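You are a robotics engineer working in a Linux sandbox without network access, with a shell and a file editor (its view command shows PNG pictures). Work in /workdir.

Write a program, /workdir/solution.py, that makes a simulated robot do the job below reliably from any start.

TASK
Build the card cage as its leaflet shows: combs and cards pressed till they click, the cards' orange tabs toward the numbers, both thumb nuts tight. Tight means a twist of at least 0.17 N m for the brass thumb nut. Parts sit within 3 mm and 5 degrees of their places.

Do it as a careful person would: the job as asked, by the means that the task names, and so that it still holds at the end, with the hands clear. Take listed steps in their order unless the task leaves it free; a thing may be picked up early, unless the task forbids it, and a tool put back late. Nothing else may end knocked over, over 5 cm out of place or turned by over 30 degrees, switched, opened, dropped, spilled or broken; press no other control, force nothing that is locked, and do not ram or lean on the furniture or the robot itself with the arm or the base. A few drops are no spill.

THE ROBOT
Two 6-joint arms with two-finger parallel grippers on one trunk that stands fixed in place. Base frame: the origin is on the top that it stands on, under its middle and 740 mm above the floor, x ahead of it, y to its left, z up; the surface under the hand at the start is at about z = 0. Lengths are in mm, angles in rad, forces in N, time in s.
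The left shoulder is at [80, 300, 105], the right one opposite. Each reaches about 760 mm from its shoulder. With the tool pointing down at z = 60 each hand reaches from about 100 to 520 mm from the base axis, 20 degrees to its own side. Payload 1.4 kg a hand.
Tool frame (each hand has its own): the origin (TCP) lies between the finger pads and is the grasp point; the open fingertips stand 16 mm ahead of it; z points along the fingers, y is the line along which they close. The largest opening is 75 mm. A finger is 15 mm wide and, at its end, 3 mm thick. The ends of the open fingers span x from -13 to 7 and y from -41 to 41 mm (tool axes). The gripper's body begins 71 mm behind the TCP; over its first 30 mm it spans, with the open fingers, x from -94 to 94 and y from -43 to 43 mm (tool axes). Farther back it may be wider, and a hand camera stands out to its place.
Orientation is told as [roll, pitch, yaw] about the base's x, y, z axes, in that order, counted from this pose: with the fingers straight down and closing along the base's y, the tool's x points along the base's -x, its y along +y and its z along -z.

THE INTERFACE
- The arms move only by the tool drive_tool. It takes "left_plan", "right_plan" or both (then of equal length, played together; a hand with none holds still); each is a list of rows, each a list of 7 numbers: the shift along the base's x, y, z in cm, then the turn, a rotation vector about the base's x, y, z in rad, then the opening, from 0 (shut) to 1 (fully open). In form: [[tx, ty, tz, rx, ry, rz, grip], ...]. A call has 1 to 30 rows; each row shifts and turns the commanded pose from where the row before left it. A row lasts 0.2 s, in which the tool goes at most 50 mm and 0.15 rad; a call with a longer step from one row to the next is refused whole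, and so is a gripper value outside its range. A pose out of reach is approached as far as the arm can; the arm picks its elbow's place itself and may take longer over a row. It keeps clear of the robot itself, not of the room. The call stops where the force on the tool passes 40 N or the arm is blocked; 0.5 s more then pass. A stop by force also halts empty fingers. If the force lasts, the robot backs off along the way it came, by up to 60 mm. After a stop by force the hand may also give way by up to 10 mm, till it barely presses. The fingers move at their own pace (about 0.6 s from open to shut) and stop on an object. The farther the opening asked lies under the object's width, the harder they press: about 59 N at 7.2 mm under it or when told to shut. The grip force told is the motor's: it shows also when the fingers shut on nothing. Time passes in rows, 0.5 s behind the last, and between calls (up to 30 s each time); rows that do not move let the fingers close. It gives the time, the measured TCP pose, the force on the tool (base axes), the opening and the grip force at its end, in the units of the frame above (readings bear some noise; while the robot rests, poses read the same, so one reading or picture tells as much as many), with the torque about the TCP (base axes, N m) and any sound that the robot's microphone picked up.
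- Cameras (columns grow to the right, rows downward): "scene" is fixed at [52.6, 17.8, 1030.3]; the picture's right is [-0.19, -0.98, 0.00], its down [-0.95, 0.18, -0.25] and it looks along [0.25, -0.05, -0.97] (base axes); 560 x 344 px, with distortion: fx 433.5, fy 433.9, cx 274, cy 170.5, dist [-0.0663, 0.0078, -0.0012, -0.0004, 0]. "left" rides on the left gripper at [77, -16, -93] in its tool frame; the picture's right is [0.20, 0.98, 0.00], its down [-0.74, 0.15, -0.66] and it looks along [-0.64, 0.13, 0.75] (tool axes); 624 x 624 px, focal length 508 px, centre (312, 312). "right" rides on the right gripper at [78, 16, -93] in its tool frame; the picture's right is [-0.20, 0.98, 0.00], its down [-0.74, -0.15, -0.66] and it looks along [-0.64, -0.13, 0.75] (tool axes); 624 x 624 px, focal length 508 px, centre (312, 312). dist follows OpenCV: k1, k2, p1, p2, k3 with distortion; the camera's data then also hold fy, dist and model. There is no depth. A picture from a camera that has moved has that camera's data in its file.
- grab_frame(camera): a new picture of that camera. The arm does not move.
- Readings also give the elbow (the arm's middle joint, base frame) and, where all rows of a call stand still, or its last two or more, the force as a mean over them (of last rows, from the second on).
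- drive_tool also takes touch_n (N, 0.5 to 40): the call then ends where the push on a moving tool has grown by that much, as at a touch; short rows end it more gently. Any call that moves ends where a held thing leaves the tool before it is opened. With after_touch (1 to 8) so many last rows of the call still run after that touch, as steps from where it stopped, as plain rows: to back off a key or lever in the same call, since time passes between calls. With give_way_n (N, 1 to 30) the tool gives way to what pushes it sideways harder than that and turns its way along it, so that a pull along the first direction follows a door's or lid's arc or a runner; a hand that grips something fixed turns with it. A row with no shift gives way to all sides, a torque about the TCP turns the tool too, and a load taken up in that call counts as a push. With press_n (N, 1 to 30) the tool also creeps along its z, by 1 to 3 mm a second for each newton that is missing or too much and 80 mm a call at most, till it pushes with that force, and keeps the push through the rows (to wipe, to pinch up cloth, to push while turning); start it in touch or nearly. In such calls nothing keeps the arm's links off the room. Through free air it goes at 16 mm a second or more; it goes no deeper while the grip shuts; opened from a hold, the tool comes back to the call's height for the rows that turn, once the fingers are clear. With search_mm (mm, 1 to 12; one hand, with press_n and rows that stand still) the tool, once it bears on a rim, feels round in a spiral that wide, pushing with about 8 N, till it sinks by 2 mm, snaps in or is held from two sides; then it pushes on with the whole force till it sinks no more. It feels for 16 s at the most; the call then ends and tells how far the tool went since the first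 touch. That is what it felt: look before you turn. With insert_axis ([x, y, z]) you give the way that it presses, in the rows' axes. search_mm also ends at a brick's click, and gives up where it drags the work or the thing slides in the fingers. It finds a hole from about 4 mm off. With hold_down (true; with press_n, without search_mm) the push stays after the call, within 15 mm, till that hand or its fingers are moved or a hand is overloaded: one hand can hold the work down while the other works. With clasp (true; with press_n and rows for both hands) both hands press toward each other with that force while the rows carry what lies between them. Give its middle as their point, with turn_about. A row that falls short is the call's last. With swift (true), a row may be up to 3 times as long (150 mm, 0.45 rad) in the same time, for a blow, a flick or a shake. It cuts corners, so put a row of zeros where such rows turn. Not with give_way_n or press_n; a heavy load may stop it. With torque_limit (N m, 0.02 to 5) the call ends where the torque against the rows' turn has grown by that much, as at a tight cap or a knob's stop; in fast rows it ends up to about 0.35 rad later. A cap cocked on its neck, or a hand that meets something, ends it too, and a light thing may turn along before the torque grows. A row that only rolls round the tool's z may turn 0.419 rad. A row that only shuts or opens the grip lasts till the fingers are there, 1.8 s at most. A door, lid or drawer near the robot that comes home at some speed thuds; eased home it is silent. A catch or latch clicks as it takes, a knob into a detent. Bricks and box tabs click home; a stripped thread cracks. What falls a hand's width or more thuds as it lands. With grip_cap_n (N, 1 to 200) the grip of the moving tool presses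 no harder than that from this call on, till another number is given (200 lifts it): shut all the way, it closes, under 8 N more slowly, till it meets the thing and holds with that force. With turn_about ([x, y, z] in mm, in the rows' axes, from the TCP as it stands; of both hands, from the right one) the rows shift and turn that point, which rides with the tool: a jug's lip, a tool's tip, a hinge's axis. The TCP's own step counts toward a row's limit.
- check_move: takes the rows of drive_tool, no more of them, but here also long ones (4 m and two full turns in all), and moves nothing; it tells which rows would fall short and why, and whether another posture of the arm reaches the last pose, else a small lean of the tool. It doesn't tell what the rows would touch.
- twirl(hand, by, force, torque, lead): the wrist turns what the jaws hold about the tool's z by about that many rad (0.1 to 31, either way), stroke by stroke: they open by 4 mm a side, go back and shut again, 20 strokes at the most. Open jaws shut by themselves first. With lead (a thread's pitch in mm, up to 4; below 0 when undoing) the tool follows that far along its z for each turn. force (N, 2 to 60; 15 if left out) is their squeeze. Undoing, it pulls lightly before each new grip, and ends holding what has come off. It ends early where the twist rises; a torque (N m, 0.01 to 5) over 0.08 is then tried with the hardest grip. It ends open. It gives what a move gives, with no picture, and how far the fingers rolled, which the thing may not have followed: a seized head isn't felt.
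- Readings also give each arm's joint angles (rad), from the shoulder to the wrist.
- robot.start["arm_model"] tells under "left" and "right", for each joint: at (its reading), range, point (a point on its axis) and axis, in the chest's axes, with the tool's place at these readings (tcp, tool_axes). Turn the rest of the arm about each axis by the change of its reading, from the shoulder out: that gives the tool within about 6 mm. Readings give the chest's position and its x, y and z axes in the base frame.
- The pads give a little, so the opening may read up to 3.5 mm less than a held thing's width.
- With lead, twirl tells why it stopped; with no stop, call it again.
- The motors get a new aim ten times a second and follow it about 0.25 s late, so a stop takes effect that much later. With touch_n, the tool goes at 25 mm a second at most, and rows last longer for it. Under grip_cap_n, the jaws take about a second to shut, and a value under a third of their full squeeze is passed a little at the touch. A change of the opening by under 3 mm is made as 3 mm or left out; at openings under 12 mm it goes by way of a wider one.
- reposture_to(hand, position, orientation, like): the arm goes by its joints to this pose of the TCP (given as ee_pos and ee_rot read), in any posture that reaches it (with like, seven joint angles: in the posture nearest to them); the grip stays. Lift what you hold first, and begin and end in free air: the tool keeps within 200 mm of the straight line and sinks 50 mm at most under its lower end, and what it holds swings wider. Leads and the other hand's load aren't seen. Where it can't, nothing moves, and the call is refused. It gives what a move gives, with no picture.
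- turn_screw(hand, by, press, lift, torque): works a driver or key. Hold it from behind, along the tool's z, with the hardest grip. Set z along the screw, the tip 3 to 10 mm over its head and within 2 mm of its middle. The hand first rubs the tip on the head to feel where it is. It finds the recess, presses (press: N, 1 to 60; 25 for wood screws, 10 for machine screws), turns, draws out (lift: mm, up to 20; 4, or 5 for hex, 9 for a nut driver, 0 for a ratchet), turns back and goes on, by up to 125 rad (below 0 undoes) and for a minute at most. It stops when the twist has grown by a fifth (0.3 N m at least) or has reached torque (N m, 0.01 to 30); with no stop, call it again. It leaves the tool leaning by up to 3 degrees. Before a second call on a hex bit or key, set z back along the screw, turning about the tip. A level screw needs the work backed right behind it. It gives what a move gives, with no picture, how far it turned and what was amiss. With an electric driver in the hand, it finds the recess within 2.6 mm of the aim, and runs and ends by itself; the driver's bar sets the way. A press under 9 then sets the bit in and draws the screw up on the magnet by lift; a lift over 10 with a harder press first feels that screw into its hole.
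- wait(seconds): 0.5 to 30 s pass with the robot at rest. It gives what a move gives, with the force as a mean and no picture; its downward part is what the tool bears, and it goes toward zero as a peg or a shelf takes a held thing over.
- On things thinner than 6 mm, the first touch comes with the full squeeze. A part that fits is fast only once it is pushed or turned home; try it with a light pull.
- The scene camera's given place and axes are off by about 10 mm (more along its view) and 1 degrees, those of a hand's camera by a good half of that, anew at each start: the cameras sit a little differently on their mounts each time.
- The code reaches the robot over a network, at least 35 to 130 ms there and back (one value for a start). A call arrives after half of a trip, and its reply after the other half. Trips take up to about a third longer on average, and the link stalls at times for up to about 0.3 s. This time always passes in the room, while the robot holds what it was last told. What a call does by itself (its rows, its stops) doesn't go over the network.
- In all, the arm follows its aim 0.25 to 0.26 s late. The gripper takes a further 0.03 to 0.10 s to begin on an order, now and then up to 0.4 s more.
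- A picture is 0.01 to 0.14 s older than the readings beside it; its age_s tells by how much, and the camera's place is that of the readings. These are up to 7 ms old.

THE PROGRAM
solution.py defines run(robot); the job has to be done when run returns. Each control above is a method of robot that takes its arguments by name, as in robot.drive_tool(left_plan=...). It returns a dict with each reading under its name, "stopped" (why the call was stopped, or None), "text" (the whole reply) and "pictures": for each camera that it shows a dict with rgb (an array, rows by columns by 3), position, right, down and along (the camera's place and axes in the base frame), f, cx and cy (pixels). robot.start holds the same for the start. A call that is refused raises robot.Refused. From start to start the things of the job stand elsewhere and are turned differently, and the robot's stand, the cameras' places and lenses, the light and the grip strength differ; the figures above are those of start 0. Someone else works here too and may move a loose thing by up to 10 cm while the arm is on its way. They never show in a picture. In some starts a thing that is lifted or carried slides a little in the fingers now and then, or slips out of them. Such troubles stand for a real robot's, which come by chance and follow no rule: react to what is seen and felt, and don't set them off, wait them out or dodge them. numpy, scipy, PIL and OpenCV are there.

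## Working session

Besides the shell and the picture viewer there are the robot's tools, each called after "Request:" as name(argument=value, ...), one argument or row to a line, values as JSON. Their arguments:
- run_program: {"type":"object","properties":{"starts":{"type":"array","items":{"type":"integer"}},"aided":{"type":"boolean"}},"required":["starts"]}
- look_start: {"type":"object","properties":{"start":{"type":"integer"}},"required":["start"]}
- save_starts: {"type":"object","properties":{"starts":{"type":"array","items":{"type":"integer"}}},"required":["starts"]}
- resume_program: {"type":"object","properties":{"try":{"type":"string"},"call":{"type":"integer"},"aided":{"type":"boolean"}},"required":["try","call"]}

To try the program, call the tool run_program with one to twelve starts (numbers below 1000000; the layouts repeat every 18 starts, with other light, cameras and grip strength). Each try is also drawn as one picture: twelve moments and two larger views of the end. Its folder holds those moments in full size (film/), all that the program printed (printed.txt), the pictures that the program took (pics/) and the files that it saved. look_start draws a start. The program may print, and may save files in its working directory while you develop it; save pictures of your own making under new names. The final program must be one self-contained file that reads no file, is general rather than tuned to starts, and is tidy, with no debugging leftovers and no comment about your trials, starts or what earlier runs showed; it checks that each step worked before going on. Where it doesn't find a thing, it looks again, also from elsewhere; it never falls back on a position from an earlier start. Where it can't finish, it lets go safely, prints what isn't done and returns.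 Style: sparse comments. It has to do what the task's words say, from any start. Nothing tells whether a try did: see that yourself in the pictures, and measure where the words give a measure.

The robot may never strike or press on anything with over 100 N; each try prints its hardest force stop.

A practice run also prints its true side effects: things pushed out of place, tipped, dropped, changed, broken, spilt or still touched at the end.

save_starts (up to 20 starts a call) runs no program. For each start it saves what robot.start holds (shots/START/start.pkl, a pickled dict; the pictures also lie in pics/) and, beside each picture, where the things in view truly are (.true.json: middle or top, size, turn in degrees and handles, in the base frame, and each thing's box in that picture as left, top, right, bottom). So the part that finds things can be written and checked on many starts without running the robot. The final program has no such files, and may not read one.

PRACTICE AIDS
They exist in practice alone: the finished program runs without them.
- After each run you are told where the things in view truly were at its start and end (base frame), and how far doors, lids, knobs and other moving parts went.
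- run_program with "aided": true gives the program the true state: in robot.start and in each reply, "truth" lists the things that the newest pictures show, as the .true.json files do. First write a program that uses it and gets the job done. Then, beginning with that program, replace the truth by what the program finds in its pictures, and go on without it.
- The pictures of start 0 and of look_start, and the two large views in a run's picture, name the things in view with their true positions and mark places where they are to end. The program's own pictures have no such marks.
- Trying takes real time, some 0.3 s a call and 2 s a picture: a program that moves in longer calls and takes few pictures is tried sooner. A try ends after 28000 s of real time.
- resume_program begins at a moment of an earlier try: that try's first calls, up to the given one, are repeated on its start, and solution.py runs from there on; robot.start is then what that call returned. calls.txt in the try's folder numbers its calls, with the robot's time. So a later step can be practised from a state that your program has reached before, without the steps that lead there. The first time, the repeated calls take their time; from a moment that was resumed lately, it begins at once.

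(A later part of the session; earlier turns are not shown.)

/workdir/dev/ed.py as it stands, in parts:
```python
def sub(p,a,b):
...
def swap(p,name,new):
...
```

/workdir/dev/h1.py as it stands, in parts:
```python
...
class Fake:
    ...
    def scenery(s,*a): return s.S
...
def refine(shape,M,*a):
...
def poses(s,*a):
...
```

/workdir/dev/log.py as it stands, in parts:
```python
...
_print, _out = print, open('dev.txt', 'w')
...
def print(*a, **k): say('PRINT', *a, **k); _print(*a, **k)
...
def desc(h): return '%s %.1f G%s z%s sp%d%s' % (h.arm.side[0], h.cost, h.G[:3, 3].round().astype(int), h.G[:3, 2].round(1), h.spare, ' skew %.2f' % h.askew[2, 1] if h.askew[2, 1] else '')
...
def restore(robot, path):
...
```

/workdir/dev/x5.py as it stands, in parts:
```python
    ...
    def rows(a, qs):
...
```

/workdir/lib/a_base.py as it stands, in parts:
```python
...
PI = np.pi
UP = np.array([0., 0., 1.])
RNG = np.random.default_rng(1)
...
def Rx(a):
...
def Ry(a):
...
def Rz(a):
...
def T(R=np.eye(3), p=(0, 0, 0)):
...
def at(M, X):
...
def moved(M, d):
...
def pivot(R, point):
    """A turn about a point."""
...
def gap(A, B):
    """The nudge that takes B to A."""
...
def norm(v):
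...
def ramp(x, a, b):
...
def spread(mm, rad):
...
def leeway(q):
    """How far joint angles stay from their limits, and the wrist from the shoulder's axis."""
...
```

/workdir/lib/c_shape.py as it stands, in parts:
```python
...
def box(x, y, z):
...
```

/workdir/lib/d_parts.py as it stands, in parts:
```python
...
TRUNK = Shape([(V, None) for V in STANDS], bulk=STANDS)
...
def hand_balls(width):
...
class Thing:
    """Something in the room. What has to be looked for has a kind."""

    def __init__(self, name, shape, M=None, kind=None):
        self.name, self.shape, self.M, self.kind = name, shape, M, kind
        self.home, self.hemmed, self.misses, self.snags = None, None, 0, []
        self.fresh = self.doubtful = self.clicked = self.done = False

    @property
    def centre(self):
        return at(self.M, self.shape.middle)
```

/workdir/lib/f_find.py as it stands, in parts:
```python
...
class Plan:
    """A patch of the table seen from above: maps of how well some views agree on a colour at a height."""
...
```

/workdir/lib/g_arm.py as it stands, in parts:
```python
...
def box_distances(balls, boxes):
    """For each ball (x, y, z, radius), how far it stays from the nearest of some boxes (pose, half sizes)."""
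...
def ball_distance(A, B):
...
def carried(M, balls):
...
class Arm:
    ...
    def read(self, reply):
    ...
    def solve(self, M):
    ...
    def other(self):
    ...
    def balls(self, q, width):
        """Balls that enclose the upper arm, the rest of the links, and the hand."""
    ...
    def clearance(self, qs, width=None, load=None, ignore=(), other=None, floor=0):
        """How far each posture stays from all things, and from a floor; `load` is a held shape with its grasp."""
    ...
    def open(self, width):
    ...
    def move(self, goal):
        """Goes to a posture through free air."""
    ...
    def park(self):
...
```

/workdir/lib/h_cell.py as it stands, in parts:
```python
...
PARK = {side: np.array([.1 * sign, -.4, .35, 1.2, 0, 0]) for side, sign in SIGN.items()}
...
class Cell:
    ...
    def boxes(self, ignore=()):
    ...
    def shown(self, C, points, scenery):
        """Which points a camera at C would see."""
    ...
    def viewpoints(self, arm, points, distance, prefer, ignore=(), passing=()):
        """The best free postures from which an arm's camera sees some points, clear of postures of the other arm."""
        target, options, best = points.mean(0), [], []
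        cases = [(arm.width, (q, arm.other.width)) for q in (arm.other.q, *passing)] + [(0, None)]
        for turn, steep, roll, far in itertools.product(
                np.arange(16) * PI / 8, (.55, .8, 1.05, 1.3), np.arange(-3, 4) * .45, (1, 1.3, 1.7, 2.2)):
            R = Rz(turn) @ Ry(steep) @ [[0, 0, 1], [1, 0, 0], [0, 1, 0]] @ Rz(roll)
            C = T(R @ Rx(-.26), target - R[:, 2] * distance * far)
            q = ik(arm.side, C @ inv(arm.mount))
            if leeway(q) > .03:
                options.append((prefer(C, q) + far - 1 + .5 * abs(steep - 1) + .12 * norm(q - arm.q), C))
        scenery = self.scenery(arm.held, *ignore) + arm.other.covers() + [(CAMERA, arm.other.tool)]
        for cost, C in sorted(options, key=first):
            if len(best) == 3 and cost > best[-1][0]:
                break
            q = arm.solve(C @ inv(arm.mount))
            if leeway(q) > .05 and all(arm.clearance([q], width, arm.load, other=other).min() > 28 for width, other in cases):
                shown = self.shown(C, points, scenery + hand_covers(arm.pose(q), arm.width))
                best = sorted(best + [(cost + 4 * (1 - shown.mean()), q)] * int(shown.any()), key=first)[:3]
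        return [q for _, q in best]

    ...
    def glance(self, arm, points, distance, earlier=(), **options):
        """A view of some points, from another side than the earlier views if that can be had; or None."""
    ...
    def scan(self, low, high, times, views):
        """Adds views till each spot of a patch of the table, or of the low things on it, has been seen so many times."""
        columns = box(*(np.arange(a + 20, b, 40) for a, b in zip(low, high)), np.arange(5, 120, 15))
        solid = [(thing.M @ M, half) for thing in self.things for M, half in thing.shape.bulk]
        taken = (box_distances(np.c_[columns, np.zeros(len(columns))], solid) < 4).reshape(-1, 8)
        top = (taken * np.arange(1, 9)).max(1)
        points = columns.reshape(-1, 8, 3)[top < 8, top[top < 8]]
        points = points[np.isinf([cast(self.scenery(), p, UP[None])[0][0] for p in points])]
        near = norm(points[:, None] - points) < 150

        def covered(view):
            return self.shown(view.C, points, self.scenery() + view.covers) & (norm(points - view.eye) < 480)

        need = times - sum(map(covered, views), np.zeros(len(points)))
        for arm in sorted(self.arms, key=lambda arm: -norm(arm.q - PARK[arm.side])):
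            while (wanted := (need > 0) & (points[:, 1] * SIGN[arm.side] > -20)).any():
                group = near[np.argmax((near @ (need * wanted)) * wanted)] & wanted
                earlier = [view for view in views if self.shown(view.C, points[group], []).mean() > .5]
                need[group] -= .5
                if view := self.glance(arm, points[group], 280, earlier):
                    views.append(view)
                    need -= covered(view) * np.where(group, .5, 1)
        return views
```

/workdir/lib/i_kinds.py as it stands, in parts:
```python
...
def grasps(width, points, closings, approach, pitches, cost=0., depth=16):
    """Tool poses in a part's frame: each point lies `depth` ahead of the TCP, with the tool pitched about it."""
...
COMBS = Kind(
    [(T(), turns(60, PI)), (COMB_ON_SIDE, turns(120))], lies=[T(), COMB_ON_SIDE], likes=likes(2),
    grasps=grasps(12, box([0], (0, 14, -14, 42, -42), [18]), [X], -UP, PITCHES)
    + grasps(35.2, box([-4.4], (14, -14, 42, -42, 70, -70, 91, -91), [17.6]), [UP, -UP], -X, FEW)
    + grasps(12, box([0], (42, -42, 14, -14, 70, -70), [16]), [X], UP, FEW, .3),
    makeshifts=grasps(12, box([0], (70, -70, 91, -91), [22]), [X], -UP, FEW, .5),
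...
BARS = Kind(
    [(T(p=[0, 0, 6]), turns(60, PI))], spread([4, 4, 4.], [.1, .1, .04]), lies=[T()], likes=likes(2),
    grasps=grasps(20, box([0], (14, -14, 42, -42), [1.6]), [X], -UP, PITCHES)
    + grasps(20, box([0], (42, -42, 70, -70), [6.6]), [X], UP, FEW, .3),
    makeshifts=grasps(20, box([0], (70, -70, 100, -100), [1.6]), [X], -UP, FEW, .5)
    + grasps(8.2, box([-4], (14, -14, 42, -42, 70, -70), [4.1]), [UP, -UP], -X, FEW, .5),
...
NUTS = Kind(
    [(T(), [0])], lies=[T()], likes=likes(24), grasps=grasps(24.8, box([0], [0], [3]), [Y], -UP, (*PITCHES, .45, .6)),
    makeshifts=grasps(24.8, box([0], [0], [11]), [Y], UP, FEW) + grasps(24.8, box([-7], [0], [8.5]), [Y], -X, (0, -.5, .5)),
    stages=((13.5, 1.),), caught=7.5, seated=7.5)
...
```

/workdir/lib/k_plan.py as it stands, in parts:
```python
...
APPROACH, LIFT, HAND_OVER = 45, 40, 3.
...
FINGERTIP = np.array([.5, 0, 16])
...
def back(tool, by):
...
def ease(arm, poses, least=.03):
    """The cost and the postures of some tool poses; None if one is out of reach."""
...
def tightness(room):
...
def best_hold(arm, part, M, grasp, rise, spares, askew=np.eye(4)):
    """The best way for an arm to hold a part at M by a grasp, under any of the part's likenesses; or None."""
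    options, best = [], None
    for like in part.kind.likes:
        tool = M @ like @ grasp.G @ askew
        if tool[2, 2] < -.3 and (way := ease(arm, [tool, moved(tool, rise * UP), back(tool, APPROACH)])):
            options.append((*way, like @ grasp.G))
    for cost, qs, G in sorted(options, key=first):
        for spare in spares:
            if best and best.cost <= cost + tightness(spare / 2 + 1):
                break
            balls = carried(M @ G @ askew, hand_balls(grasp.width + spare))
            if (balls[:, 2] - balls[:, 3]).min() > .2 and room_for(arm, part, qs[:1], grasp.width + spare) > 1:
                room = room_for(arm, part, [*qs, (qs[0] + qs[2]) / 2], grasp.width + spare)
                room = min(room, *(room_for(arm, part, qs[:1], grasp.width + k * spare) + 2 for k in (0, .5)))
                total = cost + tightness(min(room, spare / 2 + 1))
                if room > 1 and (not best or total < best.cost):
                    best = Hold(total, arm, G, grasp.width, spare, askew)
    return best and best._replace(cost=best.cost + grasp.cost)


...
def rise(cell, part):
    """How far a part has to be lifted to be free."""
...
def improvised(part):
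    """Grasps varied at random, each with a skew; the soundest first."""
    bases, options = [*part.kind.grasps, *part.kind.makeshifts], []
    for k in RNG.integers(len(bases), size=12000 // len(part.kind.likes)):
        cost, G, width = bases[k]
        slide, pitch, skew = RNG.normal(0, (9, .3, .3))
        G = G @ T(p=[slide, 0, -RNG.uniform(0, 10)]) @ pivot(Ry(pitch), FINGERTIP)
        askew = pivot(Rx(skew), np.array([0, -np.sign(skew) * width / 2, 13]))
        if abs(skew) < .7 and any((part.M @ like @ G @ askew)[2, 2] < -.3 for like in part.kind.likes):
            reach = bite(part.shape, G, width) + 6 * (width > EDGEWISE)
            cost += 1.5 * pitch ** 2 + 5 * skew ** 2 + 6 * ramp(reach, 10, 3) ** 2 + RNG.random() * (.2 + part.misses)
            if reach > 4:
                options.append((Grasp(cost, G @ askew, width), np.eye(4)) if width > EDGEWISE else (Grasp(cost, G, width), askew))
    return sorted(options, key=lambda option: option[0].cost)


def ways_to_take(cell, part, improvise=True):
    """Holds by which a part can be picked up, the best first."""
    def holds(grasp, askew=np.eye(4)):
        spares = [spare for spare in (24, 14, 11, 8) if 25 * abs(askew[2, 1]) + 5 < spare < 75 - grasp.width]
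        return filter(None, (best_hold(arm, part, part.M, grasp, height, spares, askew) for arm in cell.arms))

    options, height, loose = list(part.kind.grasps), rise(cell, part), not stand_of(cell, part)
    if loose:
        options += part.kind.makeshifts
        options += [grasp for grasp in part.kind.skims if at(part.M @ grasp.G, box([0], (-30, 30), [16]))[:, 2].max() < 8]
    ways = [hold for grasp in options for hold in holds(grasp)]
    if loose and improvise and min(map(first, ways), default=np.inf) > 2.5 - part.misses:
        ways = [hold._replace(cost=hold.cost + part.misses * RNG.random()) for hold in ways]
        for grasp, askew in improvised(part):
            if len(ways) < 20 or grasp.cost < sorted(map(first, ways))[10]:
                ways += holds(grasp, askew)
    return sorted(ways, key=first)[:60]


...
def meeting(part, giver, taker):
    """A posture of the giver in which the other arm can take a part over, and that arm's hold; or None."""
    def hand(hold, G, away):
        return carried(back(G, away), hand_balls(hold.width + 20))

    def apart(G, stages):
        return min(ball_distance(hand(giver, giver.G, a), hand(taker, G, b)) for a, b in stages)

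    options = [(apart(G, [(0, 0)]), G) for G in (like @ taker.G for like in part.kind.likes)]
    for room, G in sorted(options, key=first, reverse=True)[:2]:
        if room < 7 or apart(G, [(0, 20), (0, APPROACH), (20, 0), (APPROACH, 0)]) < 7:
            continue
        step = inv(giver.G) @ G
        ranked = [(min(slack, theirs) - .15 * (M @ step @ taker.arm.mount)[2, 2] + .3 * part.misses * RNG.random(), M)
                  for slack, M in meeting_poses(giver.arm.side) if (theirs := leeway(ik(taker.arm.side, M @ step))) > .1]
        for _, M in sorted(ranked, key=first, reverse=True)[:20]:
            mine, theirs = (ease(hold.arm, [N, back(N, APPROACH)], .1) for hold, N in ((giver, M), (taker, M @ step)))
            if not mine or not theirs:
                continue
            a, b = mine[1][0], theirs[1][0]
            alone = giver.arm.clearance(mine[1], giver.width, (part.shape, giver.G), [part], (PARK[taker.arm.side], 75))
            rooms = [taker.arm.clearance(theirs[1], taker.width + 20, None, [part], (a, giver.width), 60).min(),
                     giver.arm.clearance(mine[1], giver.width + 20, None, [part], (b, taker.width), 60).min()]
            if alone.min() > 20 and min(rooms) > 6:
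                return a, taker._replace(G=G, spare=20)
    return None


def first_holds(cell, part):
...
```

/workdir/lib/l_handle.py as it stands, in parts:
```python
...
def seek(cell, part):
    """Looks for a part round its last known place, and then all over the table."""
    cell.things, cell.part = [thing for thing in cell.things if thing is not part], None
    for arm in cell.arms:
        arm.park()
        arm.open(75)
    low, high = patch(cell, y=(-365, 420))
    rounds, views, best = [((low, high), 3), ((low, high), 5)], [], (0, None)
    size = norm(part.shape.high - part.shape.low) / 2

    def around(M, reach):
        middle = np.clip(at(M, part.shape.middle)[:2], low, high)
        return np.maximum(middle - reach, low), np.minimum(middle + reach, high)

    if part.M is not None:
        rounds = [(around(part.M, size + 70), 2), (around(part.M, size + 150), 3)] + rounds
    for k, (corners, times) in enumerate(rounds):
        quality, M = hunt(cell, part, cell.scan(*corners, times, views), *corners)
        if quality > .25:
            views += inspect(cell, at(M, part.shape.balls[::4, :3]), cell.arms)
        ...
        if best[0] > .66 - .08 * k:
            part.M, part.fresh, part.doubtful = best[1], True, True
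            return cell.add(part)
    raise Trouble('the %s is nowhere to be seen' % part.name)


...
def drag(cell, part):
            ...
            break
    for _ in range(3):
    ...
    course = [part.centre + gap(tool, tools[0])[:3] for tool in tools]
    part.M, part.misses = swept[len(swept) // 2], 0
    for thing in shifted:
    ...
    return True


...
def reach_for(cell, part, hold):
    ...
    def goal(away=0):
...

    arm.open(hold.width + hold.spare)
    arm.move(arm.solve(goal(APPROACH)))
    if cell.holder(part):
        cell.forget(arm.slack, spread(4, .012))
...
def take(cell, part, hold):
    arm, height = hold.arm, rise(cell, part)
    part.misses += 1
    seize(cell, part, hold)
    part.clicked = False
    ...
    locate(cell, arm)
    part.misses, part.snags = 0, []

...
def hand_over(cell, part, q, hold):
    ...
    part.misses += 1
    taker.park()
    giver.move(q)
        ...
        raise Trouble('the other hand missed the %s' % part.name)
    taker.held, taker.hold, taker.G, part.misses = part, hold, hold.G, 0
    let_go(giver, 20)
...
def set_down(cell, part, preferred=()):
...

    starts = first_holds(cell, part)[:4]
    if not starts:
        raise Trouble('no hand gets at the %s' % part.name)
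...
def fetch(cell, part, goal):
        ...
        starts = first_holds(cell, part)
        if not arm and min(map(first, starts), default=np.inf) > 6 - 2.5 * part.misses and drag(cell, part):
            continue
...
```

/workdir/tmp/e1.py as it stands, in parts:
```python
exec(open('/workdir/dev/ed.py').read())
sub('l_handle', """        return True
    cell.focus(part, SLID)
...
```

```bash
cd /workdir; cat > tmp/e2.py <<'EOF'
exec(open('/workdir/dev/ed.py').read())
sub('g_arm', """    @property
    def load(self):""", """    def berth(self, q, width, other):
        \"\"\"How far a posture stays from the rest of the robot, whose own guard may ask for some centimetres.\"\"\"
        upper, fore, hand = self.balls(q, width)
        mine, theirs = np.vstack([upper[2:], fore, hand]), np.vstack(self.other.balls(*other)[:2])
        return min(box_distances(mine, TRUNK.bulk).min(), ball_distance(hand, upper), ball_distance(mine, theirs),
                   ball_distance(fore, self.other.balls(*other)[2]))

    @property
    def load(self):""")
sub('h_cell', """        cases = [(arm.width, (q, arm.other.width)) for q in (arm.other.q, *passing)] + [(0, None)]
""", """        others = [(q, arm.other.width) for q in (arm.other.q, *passing)]
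        cases = [(arm.width, other) for other in others] + [(0, None)]
""")
sub('h_cell', "(1, 1.3, 1.7, 2.2)):", "(.7, 1, 1.3, 1.7, 2.2)):")
sub('h_cell', "prefer(C, q) + far - 1 + .5", "prefer(C, q) + max(far - 1, 5 * (1 - far)) + .5")
sub('h_cell', """                best = sorted(best + [(cost + 4 * (1 - shown.mean()), q)] * int(shown.any()), key=first)[:3]
""", """                cost += 4 * (1 - shown.mean()) + 2 * ramp(min(arm.berth(q, arm.width, other) for other in others), 50, 28)
                best = sorted(best + [(cost, q)] * int(shown.any()), key=first)[:3]
""")
sub('h_cell', """                if view := self.glance(arm, points[group], 280, earlier):
""", """                if view := self.glance(arm, points[group], 280, earlier) or self.glance(arm.other, points[group], 280, earlier):
""")
sub('k_plan', """            options.append((*way, like @ grasp.G))
""", """            shunned = sum(ramp(norm(gap(tool, M) / (60, 60, 60, 1, 1, 1)), 1.2, .3) for by, M in part.misses if by is arm)
            options.append((way[0] + 1.5 * shunned, way[1], like @ grasp.G))
""")
sub('k_plan', """                total = cost + tightness(min(room, spare / 2 + 1))
""", """                berth = arm.berth(qs[0], grasp.width + spare, (PARK[arm.other.side], 75))
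                total = cost + tightness(min(room, spare / 2 + 1)) + 1.5 * ramp(berth, 36, 8)
""")
sub('k_plan', """        slide, pitch, skew = RNG.normal(0, (9, .3, .3))
        G = G @ T(p=[slide, 0, -RNG.uniform(0, 10)]) @ pivot(Ry(pitch), FINGERTIP)
""", """        slide, depth, pitch, skew = RNG.normal(0, (10, 6, .3, .3)) * (RNG.random(4) < (.5, .7, 1, 1))
        G = G @ T(p=[slide, 0, -abs(depth)]) @ pivot(Ry(pitch), FINGERTIP)
""")
sub('k_plan', "RNG.random() * (.2 + part.misses)", "RNG.random() * (.2 + len(part.misses))")
sub('k_plan', """> 2.5 - part.misses:
        ways = [hold._replace(cost=hold.cost + part.misses * RNG.random()) for hold in ways]
""", """> 2.5 - .5 * len(part.misses):
""")
sub('k_plan', ".3 * part.misses * RNG.random()", ".3 * len(part.misses) * RNG.random()")
sub('d_parts', "self.misses, self.snags = None, None, 0, []", "self.misses, self.snags = None, None, [], []")
sub('l_handle', "part.M, part.misses = swept[len(swept) // 2], 0", "part.M, part.misses = swept[len(swept) // 2], []")
sub('l_handle', """    arm, height = hold.arm, rise(cell, part)
    part.misses += 1
""", """    arm, height = hold.arm, rise(cell, part)
""")
sub('l_handle', """    part.misses += 1
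    taker.park()""", """    taker.park()""")
sub('l_handle', """    arm.open(hold.width + hold.spare)
    arm.move(arm.solve(goal(APPROACH)))
""", """    part.misses.append((arm, goal()))
    arm.open(hold.width + hold.spare)
    arm.move(arm.solve(goal(APPROACH)))
""")
sub('l_handle', "part.misses, part.snags = 0, []", "part.misses, part.snags = [], []")
sub('l_handle', "taker.G, part.misses = part, hold, hold.G, 0", "taker.G, part.misses = part, hold, hold.G, []")
sub('l_handle', "> 6 - 2.5 * part.misses and", "> 6 - 1.5 * len(part.misses) and")
swap('j_survey', 'hunt', '''def levelled(shape, M):
    """The two poses next to M in which a shape lies or stands squarely."""
    axes = sorted(M[:3, :3].T * np.sign(M[2, :3, None] + 1e-9), key=lambda axis: -axis[2])[:2]
    return [pivot(Rotation.align_vectors(UP, axis)[0].as_matrix(), at(M, shape.middle)) @ M for axis in axes]


def hunt(cell, part, views, low, high, levels=np.arange(2, 135, 4)):
    """How well the likeliest pose of a part fits some views, and that pose; the part may lie in any way."""
    shape = part.shape

    def tried(score, M, doubt=.08):
        share, M = refine(shape, M, spread(4, [doubt, doubt, .08]), views, cell.scenery(part))
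        return share * np.sqrt(score / options[0][0]), M, score

    options = Plan(views, low, high, cell.scenery(part)).poses(shape, levels, 10) if views else []
    options = [(score, M) for score, M in options
               if (np.abs(at(M, shape.middle)[:2] - (low + high) / 2) < (high - low) / 2 + 15).all()]
    fits = []
    for score, M in options:
        if score > max(map(first, fits), default=0) ** 2 * options[0][0] and score > 0:
            fits.append(tried(score, M))
    if not fits:
        return 0, None
    _, M, score = max(fits, key=first)
    fits += [tried(score, N, .02) for N in levelled(shape, M)]
    M = max(fits, key=first)[1]
    turned = [Rx(PI)] * (part.kind in (COMBS, NUTS)) + [Ry(PI / 2)] * (part.kind in (COMBS, BARS))
    fits += [tried(score, M @ pivot(R, shape.middle)) for R in turned]
    fits += [tried(score, max(fits, key=first)[1] @ T(p=[0, y, 0])) for y in (14, -14) * (part.kind is COMBS)]
    quality, M, _ = max(fits, key=first)
    return quality, M @ pivot(Ry(PI), shape.middle) if part.kind is BARS and M[2, 2] < 0 else M
''')
EOF
python3 tmp/e2.py; grep -n "misses" lib/*.py | cut -c1-170; cat dev/h1.py
```

```text
lib/d_parts.py:129:        self.home, self.hemmed, self.misses, self.snags = None, None, [], []
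lib/k_plan.py:46:            shunned = sum(ramp(norm(gap(tool, M) / (60, 60, 60, 1, 1, 1)), 1.2, .3) for by, M in part.misses if by is arm)
lib/k_plan.py:95:            cost += 1.5 * pitch ** 2 + 5 * skew ** 2 + 6 * ramp(reach, 10, 3) ** 2 + RNG.random() * (.2 + len(part.misses))
lib/k_plan.py:112:    if loose and improvise and min(map(first, ways), default=np.inf) > 2.5 - .5 * len(part.misses):
lib/k_plan.py:203:        ranked = [(min(slack, theirs) - .15 * (M @ step @ taker.arm.mount)[2, 2] + .3 * len(part.misses) * RNG.random(), M)
lib/l_handle.py:129:    part.M, part.misses = swept[len(swept) // 2], []
lib/l_handle.py:167:    part.misses.append((arm, goal()))
lib/l_handle.py:210:    part.misses, part.snags = [], []
lib/l_handle.py:236:    taker.held, taker.hold, taker.G, part.misses = part, hold, hold.G, []
lib/l_handle.py:295:        if not arm and min(map(first, starts), default=np.inf) > 6 - 1.5 * len(part.misses) and drag(cell, part):
lib/m_job.py:49:    arm, part, misses = eyes[-1], cell.part, 0
lib/m_job.py:56:            misses += 1
lib/m_job.py:57:            if misses == 3:
"h1.py RUN name first last x y [reach]: offline hunt"
import sys
A=sys.argv[1:]; sys.argv=['x']
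exec(open('/workdir/dev/pv.py').read())
class Fake:
    def __init__(s,S): s.S=S
    def scenery(s,*a): return s.S
def episode(L,name,a,b):
    part=next(Thing(n,s,kind=k) for n,s,k,_ in STEPS if n==name)
    return Fake([(s,M) for s,M,w in scene(L[a])]),part,[view_of(e) for e in L[a:b+1]]
_r=refine
def refine(shape,M,*a):
    sh,N=_r(shape,M,*a); print('   ',at(M,shape.middle).round(),'->',at(N,shape.middle).round(),'tilt %.0f share %.2f'%(np.degrees(np.arccos(N[2,2])),sh)); return sh,N
_p=Plan.poses
def poses(s,*a):
    t=time.time(); r=_p(s,*a); print('poses %.1fs'%(time.time()-t),[int(x[0]) for x in r]); return r
Plan.poses=poses
if A:
    L=log(A[0]); c,part,views=episode(L,A[1],int(A[2]),int(A[3])); m=np.array([float(A[4]),float(A[5])]); r=float(A[6]) if len(A)>6 else 170
    t=time.time(); q,M=hunt(c,part,views,m-r,m+r); print("=> %.2f"%q,at(M,part.shape.middle).round(),"tilt %.0f"%np.degrees(np.arccos(M[2,2])),"%.1fs"%(time.time()-t))
    ims=[]
    for e in L[int(A[2]):int(A[3])+1]:
        v=view_of(e)
        if v.within(v.project(at(M,part.shape.middle))):
            e=dict(e); e['things']=[(n,N,False) for n,N,w in e['things']]+[([k for k,s in list(CARD.items())+[('COMB',COMB),('BAR',BAR),('NUT',NUT),('PILLAR',PILLAR)] if s is part.shape][0],M,True)]; ims.append(shot(e,360))
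    if ims: tile(ims[-8:],4,390)
```

```bash
cd /workdir; python3 dev/h1.py 043_start60 nut 256 260 167 -192 59; cp tmp/a.png tmp/b.png; python3 dev/h1.py 043_start57 bar 198 208 89 -47 170 | tail -9
cat > dev/m5.py <<'EOF'
exec(open('/workdir/dev/fallen.py').read())
for ck,name in (('043_start57/11','nut'),('043_start57/10','bar'),('043_start60/11','nut')):
    c,parts=restore(None,ck)
    for p in parts: p.misses=[]
    for a in c.arms: a.q=PARK[a.side].copy(); a.width=75
    p=min((p for p in parts if p.name==name),key=lambda p:p.centre[0])
    for k in range(4):
        t=time.time(); W=ways_to_take(c,p); _print(ck,p.centre.round(),len(W),'%.1fs'%(time.time()-t),[(desc(h),round(h.arm.berth(h.arm.solve(p.M@h.G@h.askew),h.width+h.spare,(PARK[h.arm.other.side],75)))) for h in W[:2]])
        if W and k>0: p.misses.append((W[0].arm,p.M@W[0].G@W[0].askew))
EOF
python3 dev/m5.py
```

```text
poses 1.7s [2607, 2, 0, 0, 0, 0, 0, 0, 0, 0]
    [ 164. -191.   10.] -> [ 165. -191.    9.] tilt 138 share 0.53
    [ 165. -191.    9.] -> [ 166. -191.    7.] tilt 180 share 0.75
    [ 165. -191.    9.] -> [ 163. -190.   11.] tilt 90 share 0.39
    [ 166. -191.    7.] -> [ 166. -191.    3.] tilt 1 share 0.91
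=> 0.91 [ 166. -191.    3.] tilt 1 3.2s
7 54; 37 54; 4 54; 12 54; 5 54; poses 3.5s [22419, 20243, 17276, 14206, 14158, 13516, 13257, 12843, 12332, 12254]
    [ 90. -47.  12.] -> [ 90. -48.  11.] tilt 178 share 0.95
    [ 96. -82.  14.] -> [ 91. -53.  12.] tilt 178 share 0.95
    [ 90. -48.  11.] -> [ 90. -48.  11.] tilt 178 share 0.94
    [ 90. -48.  11.] -> [ 90. -48.  11.] tilt 90 share 0.09
    [ 90. -48.  11.] -> [ 86. -49.   7.] tilt 109 share 0.86
=> 0.95 [ 90. -48.  11.] tilt 2 6.2s
98 126; 5 31; 104 114; 53 94; 92 124; 12 212; 90 99; 043_start57/11 [ 144. -400.    6.] 0 2.6s []
043_start57/11 [ 144. -400.    6.] 0 2.2s []
043_start57/11 [ 144. -400.    6.] 0 2.3s []
043_start57/11 [ 144. -400.    6.] 0 3.0s []
043_start57/10 [ 91. -15.  14.] 60 4.2s [('r 1.9 G[  0 -27  16] z[ 0.   0.4 -0.9] sp24 skew -0.29', 16), ('l 2.1 G[14 -6  4] z[-0.7 -0.7  0. ] sp14 skew -0.25', 43)]
043_start57/10 [ 91. -15.  14.] 60 4.6s [('l 2.1 G[ 16 -10   4] z[-0.9 -0.5  0. ] sp14 skew -0.34', 43), ('r 2.1 G[  0 -58  15] z[ 0.   0.6 -0.8] sp24 skew -0.48', 34)]
043_start57/10 [ 91. -15.  14.] 60 4.5s [('r 2.3 G[  0 -27  17] z[ 0.   0.5 -0.9] sp24 skew -0.33', 19), ('r 2.6 G[  0 -23  17] z[ 0.   0.5 -0.8] sp24 skew -0.37', 20)]
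043_start57/10 [ 91. -15.  14.] 60 5.0s [('l 2.7 G[ 0 21 16] z[ 0.   0.2 -1. ] sp14 skew 0.25', 15), ('l 2.8 G[  0 -23  14] z[ 0.  -0.3 -0.9] sp14 skew 0.32', 21)]
043_start60/11 [ 156. -206.    7.] 15 2.0s [('r 0.8 G[ 2 -1 20] z[-0.1  0.1 -1. ] sp14', 34), ('l 0.9 G[ 3  9 20] z[-0.2 -0.6 -0.8] sp14', 34)]
043_start60/11 [ 156. -206.    7.] 15 2.0s [('r 0.8 G[ 2 -1 20] z[-0.1  0.1 -1. ] sp14', 34), ('l 0.9 G[ 3  9 20] z[-0.2 -0.6 -0.8] sp14', 34)]
043_start60/11 [ 156. -206.    7.] 15 1.9s [('l 0.9 G[ 3  9 20] z[-0.2 -0.6 -0.8] sp14', 34), ('l 0.9 G[ 2  7 20] z[-0.1 -0.5 -0.9] sp24', 27)]
043_start60/11 [ 156. -206.    7.] 15 1.7s [('r 1.2 G[-1  2 20] z[ 0.1 -0.1 -1. ] sp14', 28), ('r 1.5 G[ 4 -4 20] z[-0.2  0.2 -0.9] sp14', 24)]
```

View /workdir/tmp/b.png

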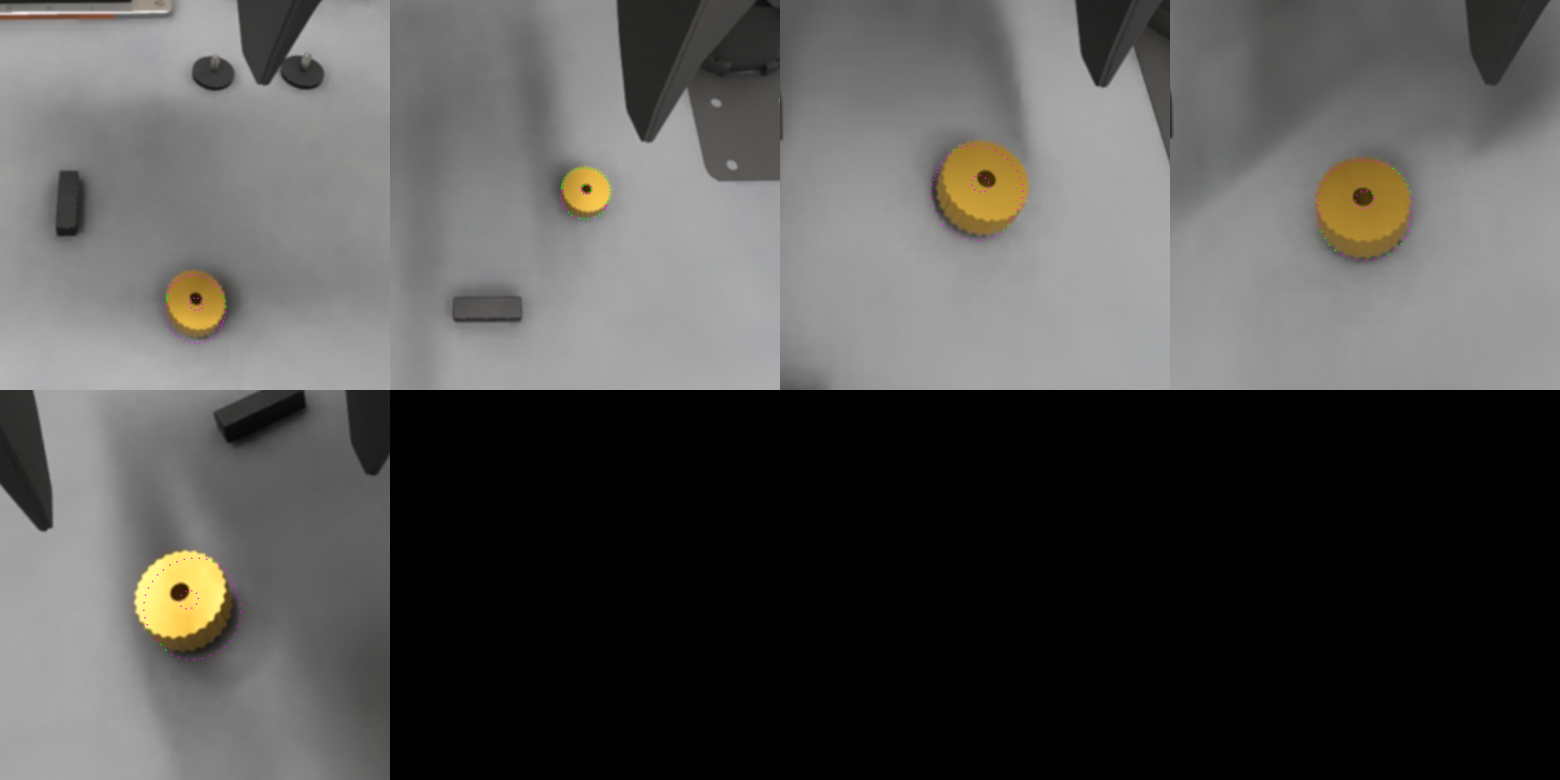

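```bash
cd /workdir; cat > dev/m6.py <<'EOF'
exec(open('/workdir/dev/fallen.py').read())
c,parts=restore(None,'043_start57/11')
for p in parts: p.misses=[]
for a in c.arms: a.q=PARK[a.side].copy(); a.width=75
p=min((p for p in parts if p.name=='nut'),key=lambda p:p.centre[0]); arm=c.arms[1]
O=improvised(p); _print(len(O), p.M.round(2)); rows=[]
for g,ask in O:
    for like in p.kind.likes:
        tool=p.M@like@g.G@ask
        if tool[2,2]<-.3 and (w:=ease(arm,[tool,moved(tool,40*UP),back(tool,45)])):
            wd=g.width+(8 if abs(ask[2,1])<.12 else 11 if abs(ask[2,1])<.24 else 14 if abs(ask[2,1])<.36 else 24)
            b=carried(tool,hand_balls(wd)); qs=w[1]
            r=arm.clearance(qs,wd,ignore=[p],other=(PARK['left'],75))[:,0]
            rows.append((r[0],*r,(b[:,2]-b[:,3]).min(),g.cost,ask[2,1],*tool[:3,2]))
_print(np.array(sorted(rows,reverse=True))[:20])
EOF
python3 dev/m6.py
```

```text
123 [[   1.      0.     -0.    144.43]
 [  -0.      1.     -0.   -399.59]
 [   0.      0.      1.     -0.13]
 [   0.      0.      0.      1.  ]]
[[  4.02   4.02   4.37  -5.16  -6.24   1.29   0.27  -0.29  -0.48  -0.83]
 [  1.27   1.27   1.27  -4.19  -4.34   2.12   0.27  -0.26  -0.46  -0.85]
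 [  0.56   0.56  -5.1   -6.07  -6.19   4.79   0.38  -0.21  -0.68  -0.7 ]
 [  0.17   0.17   3.4    5.38  -1.88   3.03   0.17  -0.59  -0.33  -0.74]
 [ -0.14  -0.14  -0.14  -4.75  -5.8    1.23   0.28  -0.23  -0.45  -0.86]
 [ -0.71  -0.71   1.47   0.79  -0.98   3.34   0.22  -0.36  -0.32  -0.88]
 [ -0.79  -0.79  -0.79   6.64  -3.09   1.05   0.16  -0.46  -0.29  -0.84]
 [ -0.88  -0.88  -1.21 -12.39  -7.29   1.64   0.36   0.15  -0.33  -0.93]
 [ -0.98  -0.98  -0.98   5.66  -0.61   1.28   0.16  -0.48  -0.29  -0.83]
 [ -1.07  -1.07  -1.06 -17.49  -8.05   2.9    0.37   0.11  -0.35  -0.93]
 [ -1.39  -1.39  -1.38  -0.48  -6.25   1.29   0.27  -0.16  -0.53  -0.83]
 [ -1.98  -1.98  -3.22  -1.49  -1.9    3.03   0.17  -0.18  -0.65  -0.74]
 [ -2.38  -2.38  -6.12 -22.93 -10.95   2.67   0.42   0.18  -0.39  -0.9 ]
 [ -2.39  -2.39  -3.32 -14.93 -12.36   1.57   0.4    0.    -0.46  -0.89]
 [ -2.85  -2.85  -4.51  -6.65   1.88   3.38   0.1   -0.1   -0.58  -0.81]
 [ -3.17  -3.17  -3.17 -13.47 -11.56   1.42   0.39  -0.01  -0.45  -0.89]
 [ -3.27  -3.27   6.83   4.46  -1.88   3.03   0.17  -0.48  -0.48  -0.74]
 [ -3.39  -3.39   3.37  -4.43  -3.12   2.08   0.18  -0.18  -0.62  -0.76]
 [ -3.44  -3.44 -13.46 -28.09 -14.1    2.65   0.48   0.16  -0.46  -0.87]
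 [ -3.55  -3.55  -3.55  -3.94  -3.92   1.08   0.23  -0.2   -0.29  -0.94]]
```

```bash
cd /workdir; cat > tmp/e3.py <<'EOF'
exec(open('/workdir/dev/ed.py').read())
sub('k_plan', "RNG.normal(0, (10, 6, .3, .3)) * (RNG.random(4) < (.5, .7, 1, 1))", "RNG.normal(0, (14, 9, .4, .4)) * RNG.random(4) ** (1, 1, .5, .7)")
sub('l_handle', """    starts = first_holds(cell, part)[:4]
""", """    starts = next(filter(None, (first_holds(cell, part) for _ in range(10))), [])[:4]
""")
sub('l_handle', """            part.M, part.fresh, part.doubtful = best[1], True, True
""", """            sunk = max(0, -at(best[1], part.shape.corners)[:, 2].min())
            part.M, part.fresh, part.doubtful = moved(best[1], sunk * UP), True, True
""")
EOF
python3 tmp/e3.py; cat > dev/m7.py <<'EOF'
exec(open('/workdir/dev/fallen.py').read())
c,parts=restore(None,'043_start57/11')
for p in parts: p.misses=[]
for a in c.arms: a.q=PARK[a.side].copy(); a.width=75
p=min((p for p in parts if p.name=='nut'),key=lambda p:p.centre[0])
for k in range(12):
    t=time.time(); W=ways_to_take(c,p); _print(len(W),'%.1fs'%(time.time()-t),[desc(h) for h in W[:2]])
EOF
python3 dev/m7.py; grep -n "corners" lib/c_shape.py; grep -h "^> take.* nut" runs/0{2,3,4}*_start{3,21,39,2,20,15,33,51,69}/dev.txt | cut -c1-130
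```

```text
0 2.3s []
0 2.6s []
0 3.0s []
0 2.7s []
0 2.8s []
0 2.7s []
0 2.7s []
0 3.2s []
0 2.4s []
0 3.1s []
1 2.9s ['r 7.6 G[ 8  5 22] z[-0.5 -0.3 -0.8] sp14 skew 0.20']
0 3.0s []
20:    """Convex solids (corners, colour), points along their edges, and boxes that enclose them.
27:        self.corners = np.vstack([V for V, _ in solids])
28:        self.low, self.high = self.corners.min(0), self.corners.max(0)
30:        self.bulk = [(T(p=(V.min(0) + V.max(0)) / 2), np.ptp(V, axis=0) / 2) for V in bulk or [self.corners]]
> take [715] t=936 real=1019 nut [ 236. -354.    5.] r 0.6 G[-4  7 20] z[ 0.2 -0.4 -0.9] sp24
> take [898] t=1253 real=1300 nut [ 423. -398.    5.] r 2.5 G[-5  0 20] z[ 0.3  0.  -0.9] sp8 skew 0.24 4
> take [715] t=978 real=1256 nut [349. -86.   5.] l 0.9 G[-10   0  20] z[ 0.6  0.  -0.8] sp24
> take [752] t=1026 real=1297 nut [ 509. -394.    5.] r 1.5 G[ 0 10 20] z[-0.  -0.6 -0.8] sp24grep: runs/02*_start3/dev.txt: No such file or directory
grep: runs/02*_start21/dev.txt: No such file or directory
grep: runs/02*_start2/dev.txt: No such file or directory
grep: runs/02*_start15/dev.txt: No such file or directory
grep: runs/02*_start51/dev.txt: No such file or directory
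grep: runs/02*_start69/dev.txt: No such file or directory
grep: runs/03*_start21/dev.txt: No such file or directory
grep: runs/03*_start39/dev.txt: No such file or directory
grep: runs/03*_start20/dev.txt: No such file or directory
grep: runs/03*_start15/dev.txt: No such file or directory
grep: runs/03*_start33/dev.txt: No such file or directory
grep: runs/03*_start51/dev.txt: No such file or directory
grep: runs/03*_start69/dev.txt: No such file or directory
grep: runs/04*_start3/dev.txt: No such file or directory
grep: runs/04*_start21/dev.txt: No such file or directory
grep: runs/04*_start39/dev.txt: No such file or directory
grep: runs/04*_start2/dev.txt: No such file or directory
grep: runs/04*_start20/dev.txt: No such file or directory
grep: runs/04*_start15/dev.txt: No such file or directory
grep: runs/04*_start33/dev.txt: No such file or directory
```

```bash
cd /workdir; cat > dev/m8.py <<'EOF'
exec(open('/workdir/dev/fallen.py').read())
c,parts=restore(None,'043_start57/11')
for p in parts: p.misses=[]
for a in c.arms: a.q=PARK[a.side].copy(); a.width=75
p=min((p for p in parts if p.name=='nut'),key=lambda p:p.centre[0]); arm=c.arms[1]
names=[t.name+str(k) for t in c.things if t is not p for k,_ in enumerate(t.shape.bulk)]; B=c.boxes([p]); names=['unseen']*len(c.unseen)+names
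rows=[]
for pitch in (.45,.3,.12,-.2,-.35,-.5,-.65,-.8,-.95,-1.1):
  G=grasps(24.8, box([0],[0],[3]),[Y],-UP,(pitch,))[0].G
  for a in np.arange(0,360,5):
    tool=p.M@T(Rz(np.radians(a)))@G; q=arm.solve(tool)
    if leeway(q)<0: continue
    up,fore,hand=arm.balls(q,33); mine=np.vstack([up[2:],fore,hand])
    D=np.array([box_distances(mine,[b]) for b in B]); i,j=np.unravel_index(D.argmin(),D.shape)
    own=ball_distance(hand,up)
    rows.append((min(D.min(),own),pitch,a,round(leeway(q),2),names[i],D.min().round(1),('fore%d'%(j-4)) if j<11 else hand_balls(33)[j-11].round().tolist(),'own %.0f'%own,tool[:3,2].round(2),tool[:3,0].round(2),round(leeway(arm.solve(back(tool,45))),2)))
for r in sorted(rows,key=lambda r:-r[0])[:22]: _print(*r[1:])
EOF
python3 dev/m8.py; python3 - <<'EOF'
import pickle,numpy as np
L=pickle.load(open('/workdir/runs/043_start57/log.pkl','rb'))
print([i for i,e in enumerate(L) if 712<=e['n']<=730])
EOF
```

```text
-0.65 255 0.12 bench0 -2.4 [-65.0, 31.0, -59.0, 15.0] own -5 [-0.16 -0.58 -0.8 ] [ 0.21  0.77 -0.6 ] 0.13
-0.65 250 0.14 bench0 -4.9 [-65.0, 31.0, -59.0, 15.0] own -1 [-0.21 -0.57 -0.8 ] [ 0.27  0.75 -0.6 ] 0.06
-0.65 260 0.1 bench0 0.1 [-65.0, 31.0, -59.0, 15.0] own -7 [-0.1  -0.59 -0.8 ] [ 0.14  0.78 -0.6 ] 0.1
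-0.65 245 0.16 bench0 -7.2 [-65.0, 31.0, -59.0, 15.0] own 2 [-0.26 -0.55 -0.8 ] [ 0.34  0.72 -0.6 ] -0.01
-0.65 265 0.08 trunk1 2.6 [-8.0, -31.0, -59.0, 15.0] own -9 [-0.05 -0.6  -0.8 ] [ 0.07  0.79 -0.6 ] 0.07
-0.8 260 0.1 stand1 -9.1 [84.0, 14.0, -101.0, 29.0] own -8 [-0.12 -0.71 -0.7 ] [ 0.12  0.69 -0.72] -0.17
-0.65 240 0.16 bench0 -9.3 [-65.0, 31.0, -59.0, 15.0] own 7 [-0.3  -0.52 -0.8 ] [ 0.4   0.69 -0.6 ] -0.08
-0.65 270 0.05 trunk1 -3.2 [84.0, -14.0, -101.0, 29.0] own -10 [ 0.  -0.6 -0.8] [ 0.   0.8 -0.6] 0.04
-0.8 265 0.07 stand0 -2.1 [84.0, 14.0, -101.0, 29.0] own -11 [-0.06 -0.71 -0.7 ] [ 0.06  0.69 -0.72] -0.13
-0.65 235 0.07 bench0 -11.3 [-65.0, 31.0, -59.0, 15.0] own 11 [-0.35 -0.49 -0.8 ] [ 0.46  0.65 -0.6 ] -0.15
-0.5 270 0.09 bench0 -11.8 [-80.0, -32.0, -82.0, 15.0] own -5 [ 0.   -0.48 -0.88] [ 0.    0.88 -0.48] 0.06
-0.8 270 0.04 trunk1 -4.5 [-8.0, -31.0, -59.0, 15.0] own -12 [ 0.   -0.72 -0.7 ] [ 0.    0.7  -0.72] -0.08
-0.95 270 0.0 trunk1 -7.2 [-8.0, -32.0, -82.0, 15.0] own -13 [ 0.   -0.81 -0.58] [ 0.    0.58 -0.81] -0.47
-0.5 265 0.11 bench0 -14.5 [-80.0, 32.0, -82.0, 15.0] own -3 [-0.04 -0.48 -0.88] [ 0.08  0.87 -0.48] 0.08
-0.5 275 0.08 bench0 -14.5 [-80.0, -32.0, -82.0, 15.0] own -13 [ 0.04 -0.48 -0.88] [-0.08  0.87 -0.48] 0.04
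-0.65 275 0.03 trunk1 -15.1 [84.0, -14.0, -101.0, 29.0] own -10 [ 0.05 -0.6  -0.8 ] [-0.07  0.79 -0.6 ] 0.01
-0.8 275 0.01 trunk1 -15.5 [84.0, -14.0, -101.0, 29.0] own -12 [ 0.06 -0.71 -0.7 ] [-0.06  0.7  -0.72] -0.03
-0.8 255 0.13 stand1 -15.6 [84.0, 14.0, -101.0, 29.0] own -4 [-0.19 -0.69 -0.7 ] [ 0.18  0.67 -0.72] -0.22
-0.8 250 0.04 stand1 -15.6 [84.0, 14.0, -101.0, 29.0] own -0 [-0.25 -0.67 -0.7 ] [ 0.24  0.66 -0.72] -0.27
-0.5 260 0.12 bench0 -17.0 [-80.0, 32.0, -82.0, 15.0] own -2 [-0.08 -0.47 -0.88] [ 0.15  0.86 -0.48] 0.1
-0.5 255 0.13 bench0 -19.3 [-80.0, 32.0, -82.0, 15.0] own -1 [-0.12 -0.46 -0.88] [ 0.23  0.85 -0.48] 0.12
-0.95 275 0.02 trunk1 -15.6 [84.0, -14.0, -101.0, 29.0] own -20 [ 0.07 -0.81 -0.58] [-0.05  0.58 -0.81] -0.47
[234, 235, 236, 237]
```

```bash
cd /workdir; python3 dev/pv.py 043_start57 2 620 234 235 >/dev/null; ls runs/043_start57/film | head -20
```

```text
00_0s.png
01_44s.png
02_82s.png
03_126s.png
04_211s.png
05_302s.png
06_464s.png
07_636s.png
08_831s.png
09_972s.png
10_1145s.png
11_1317s.png
```

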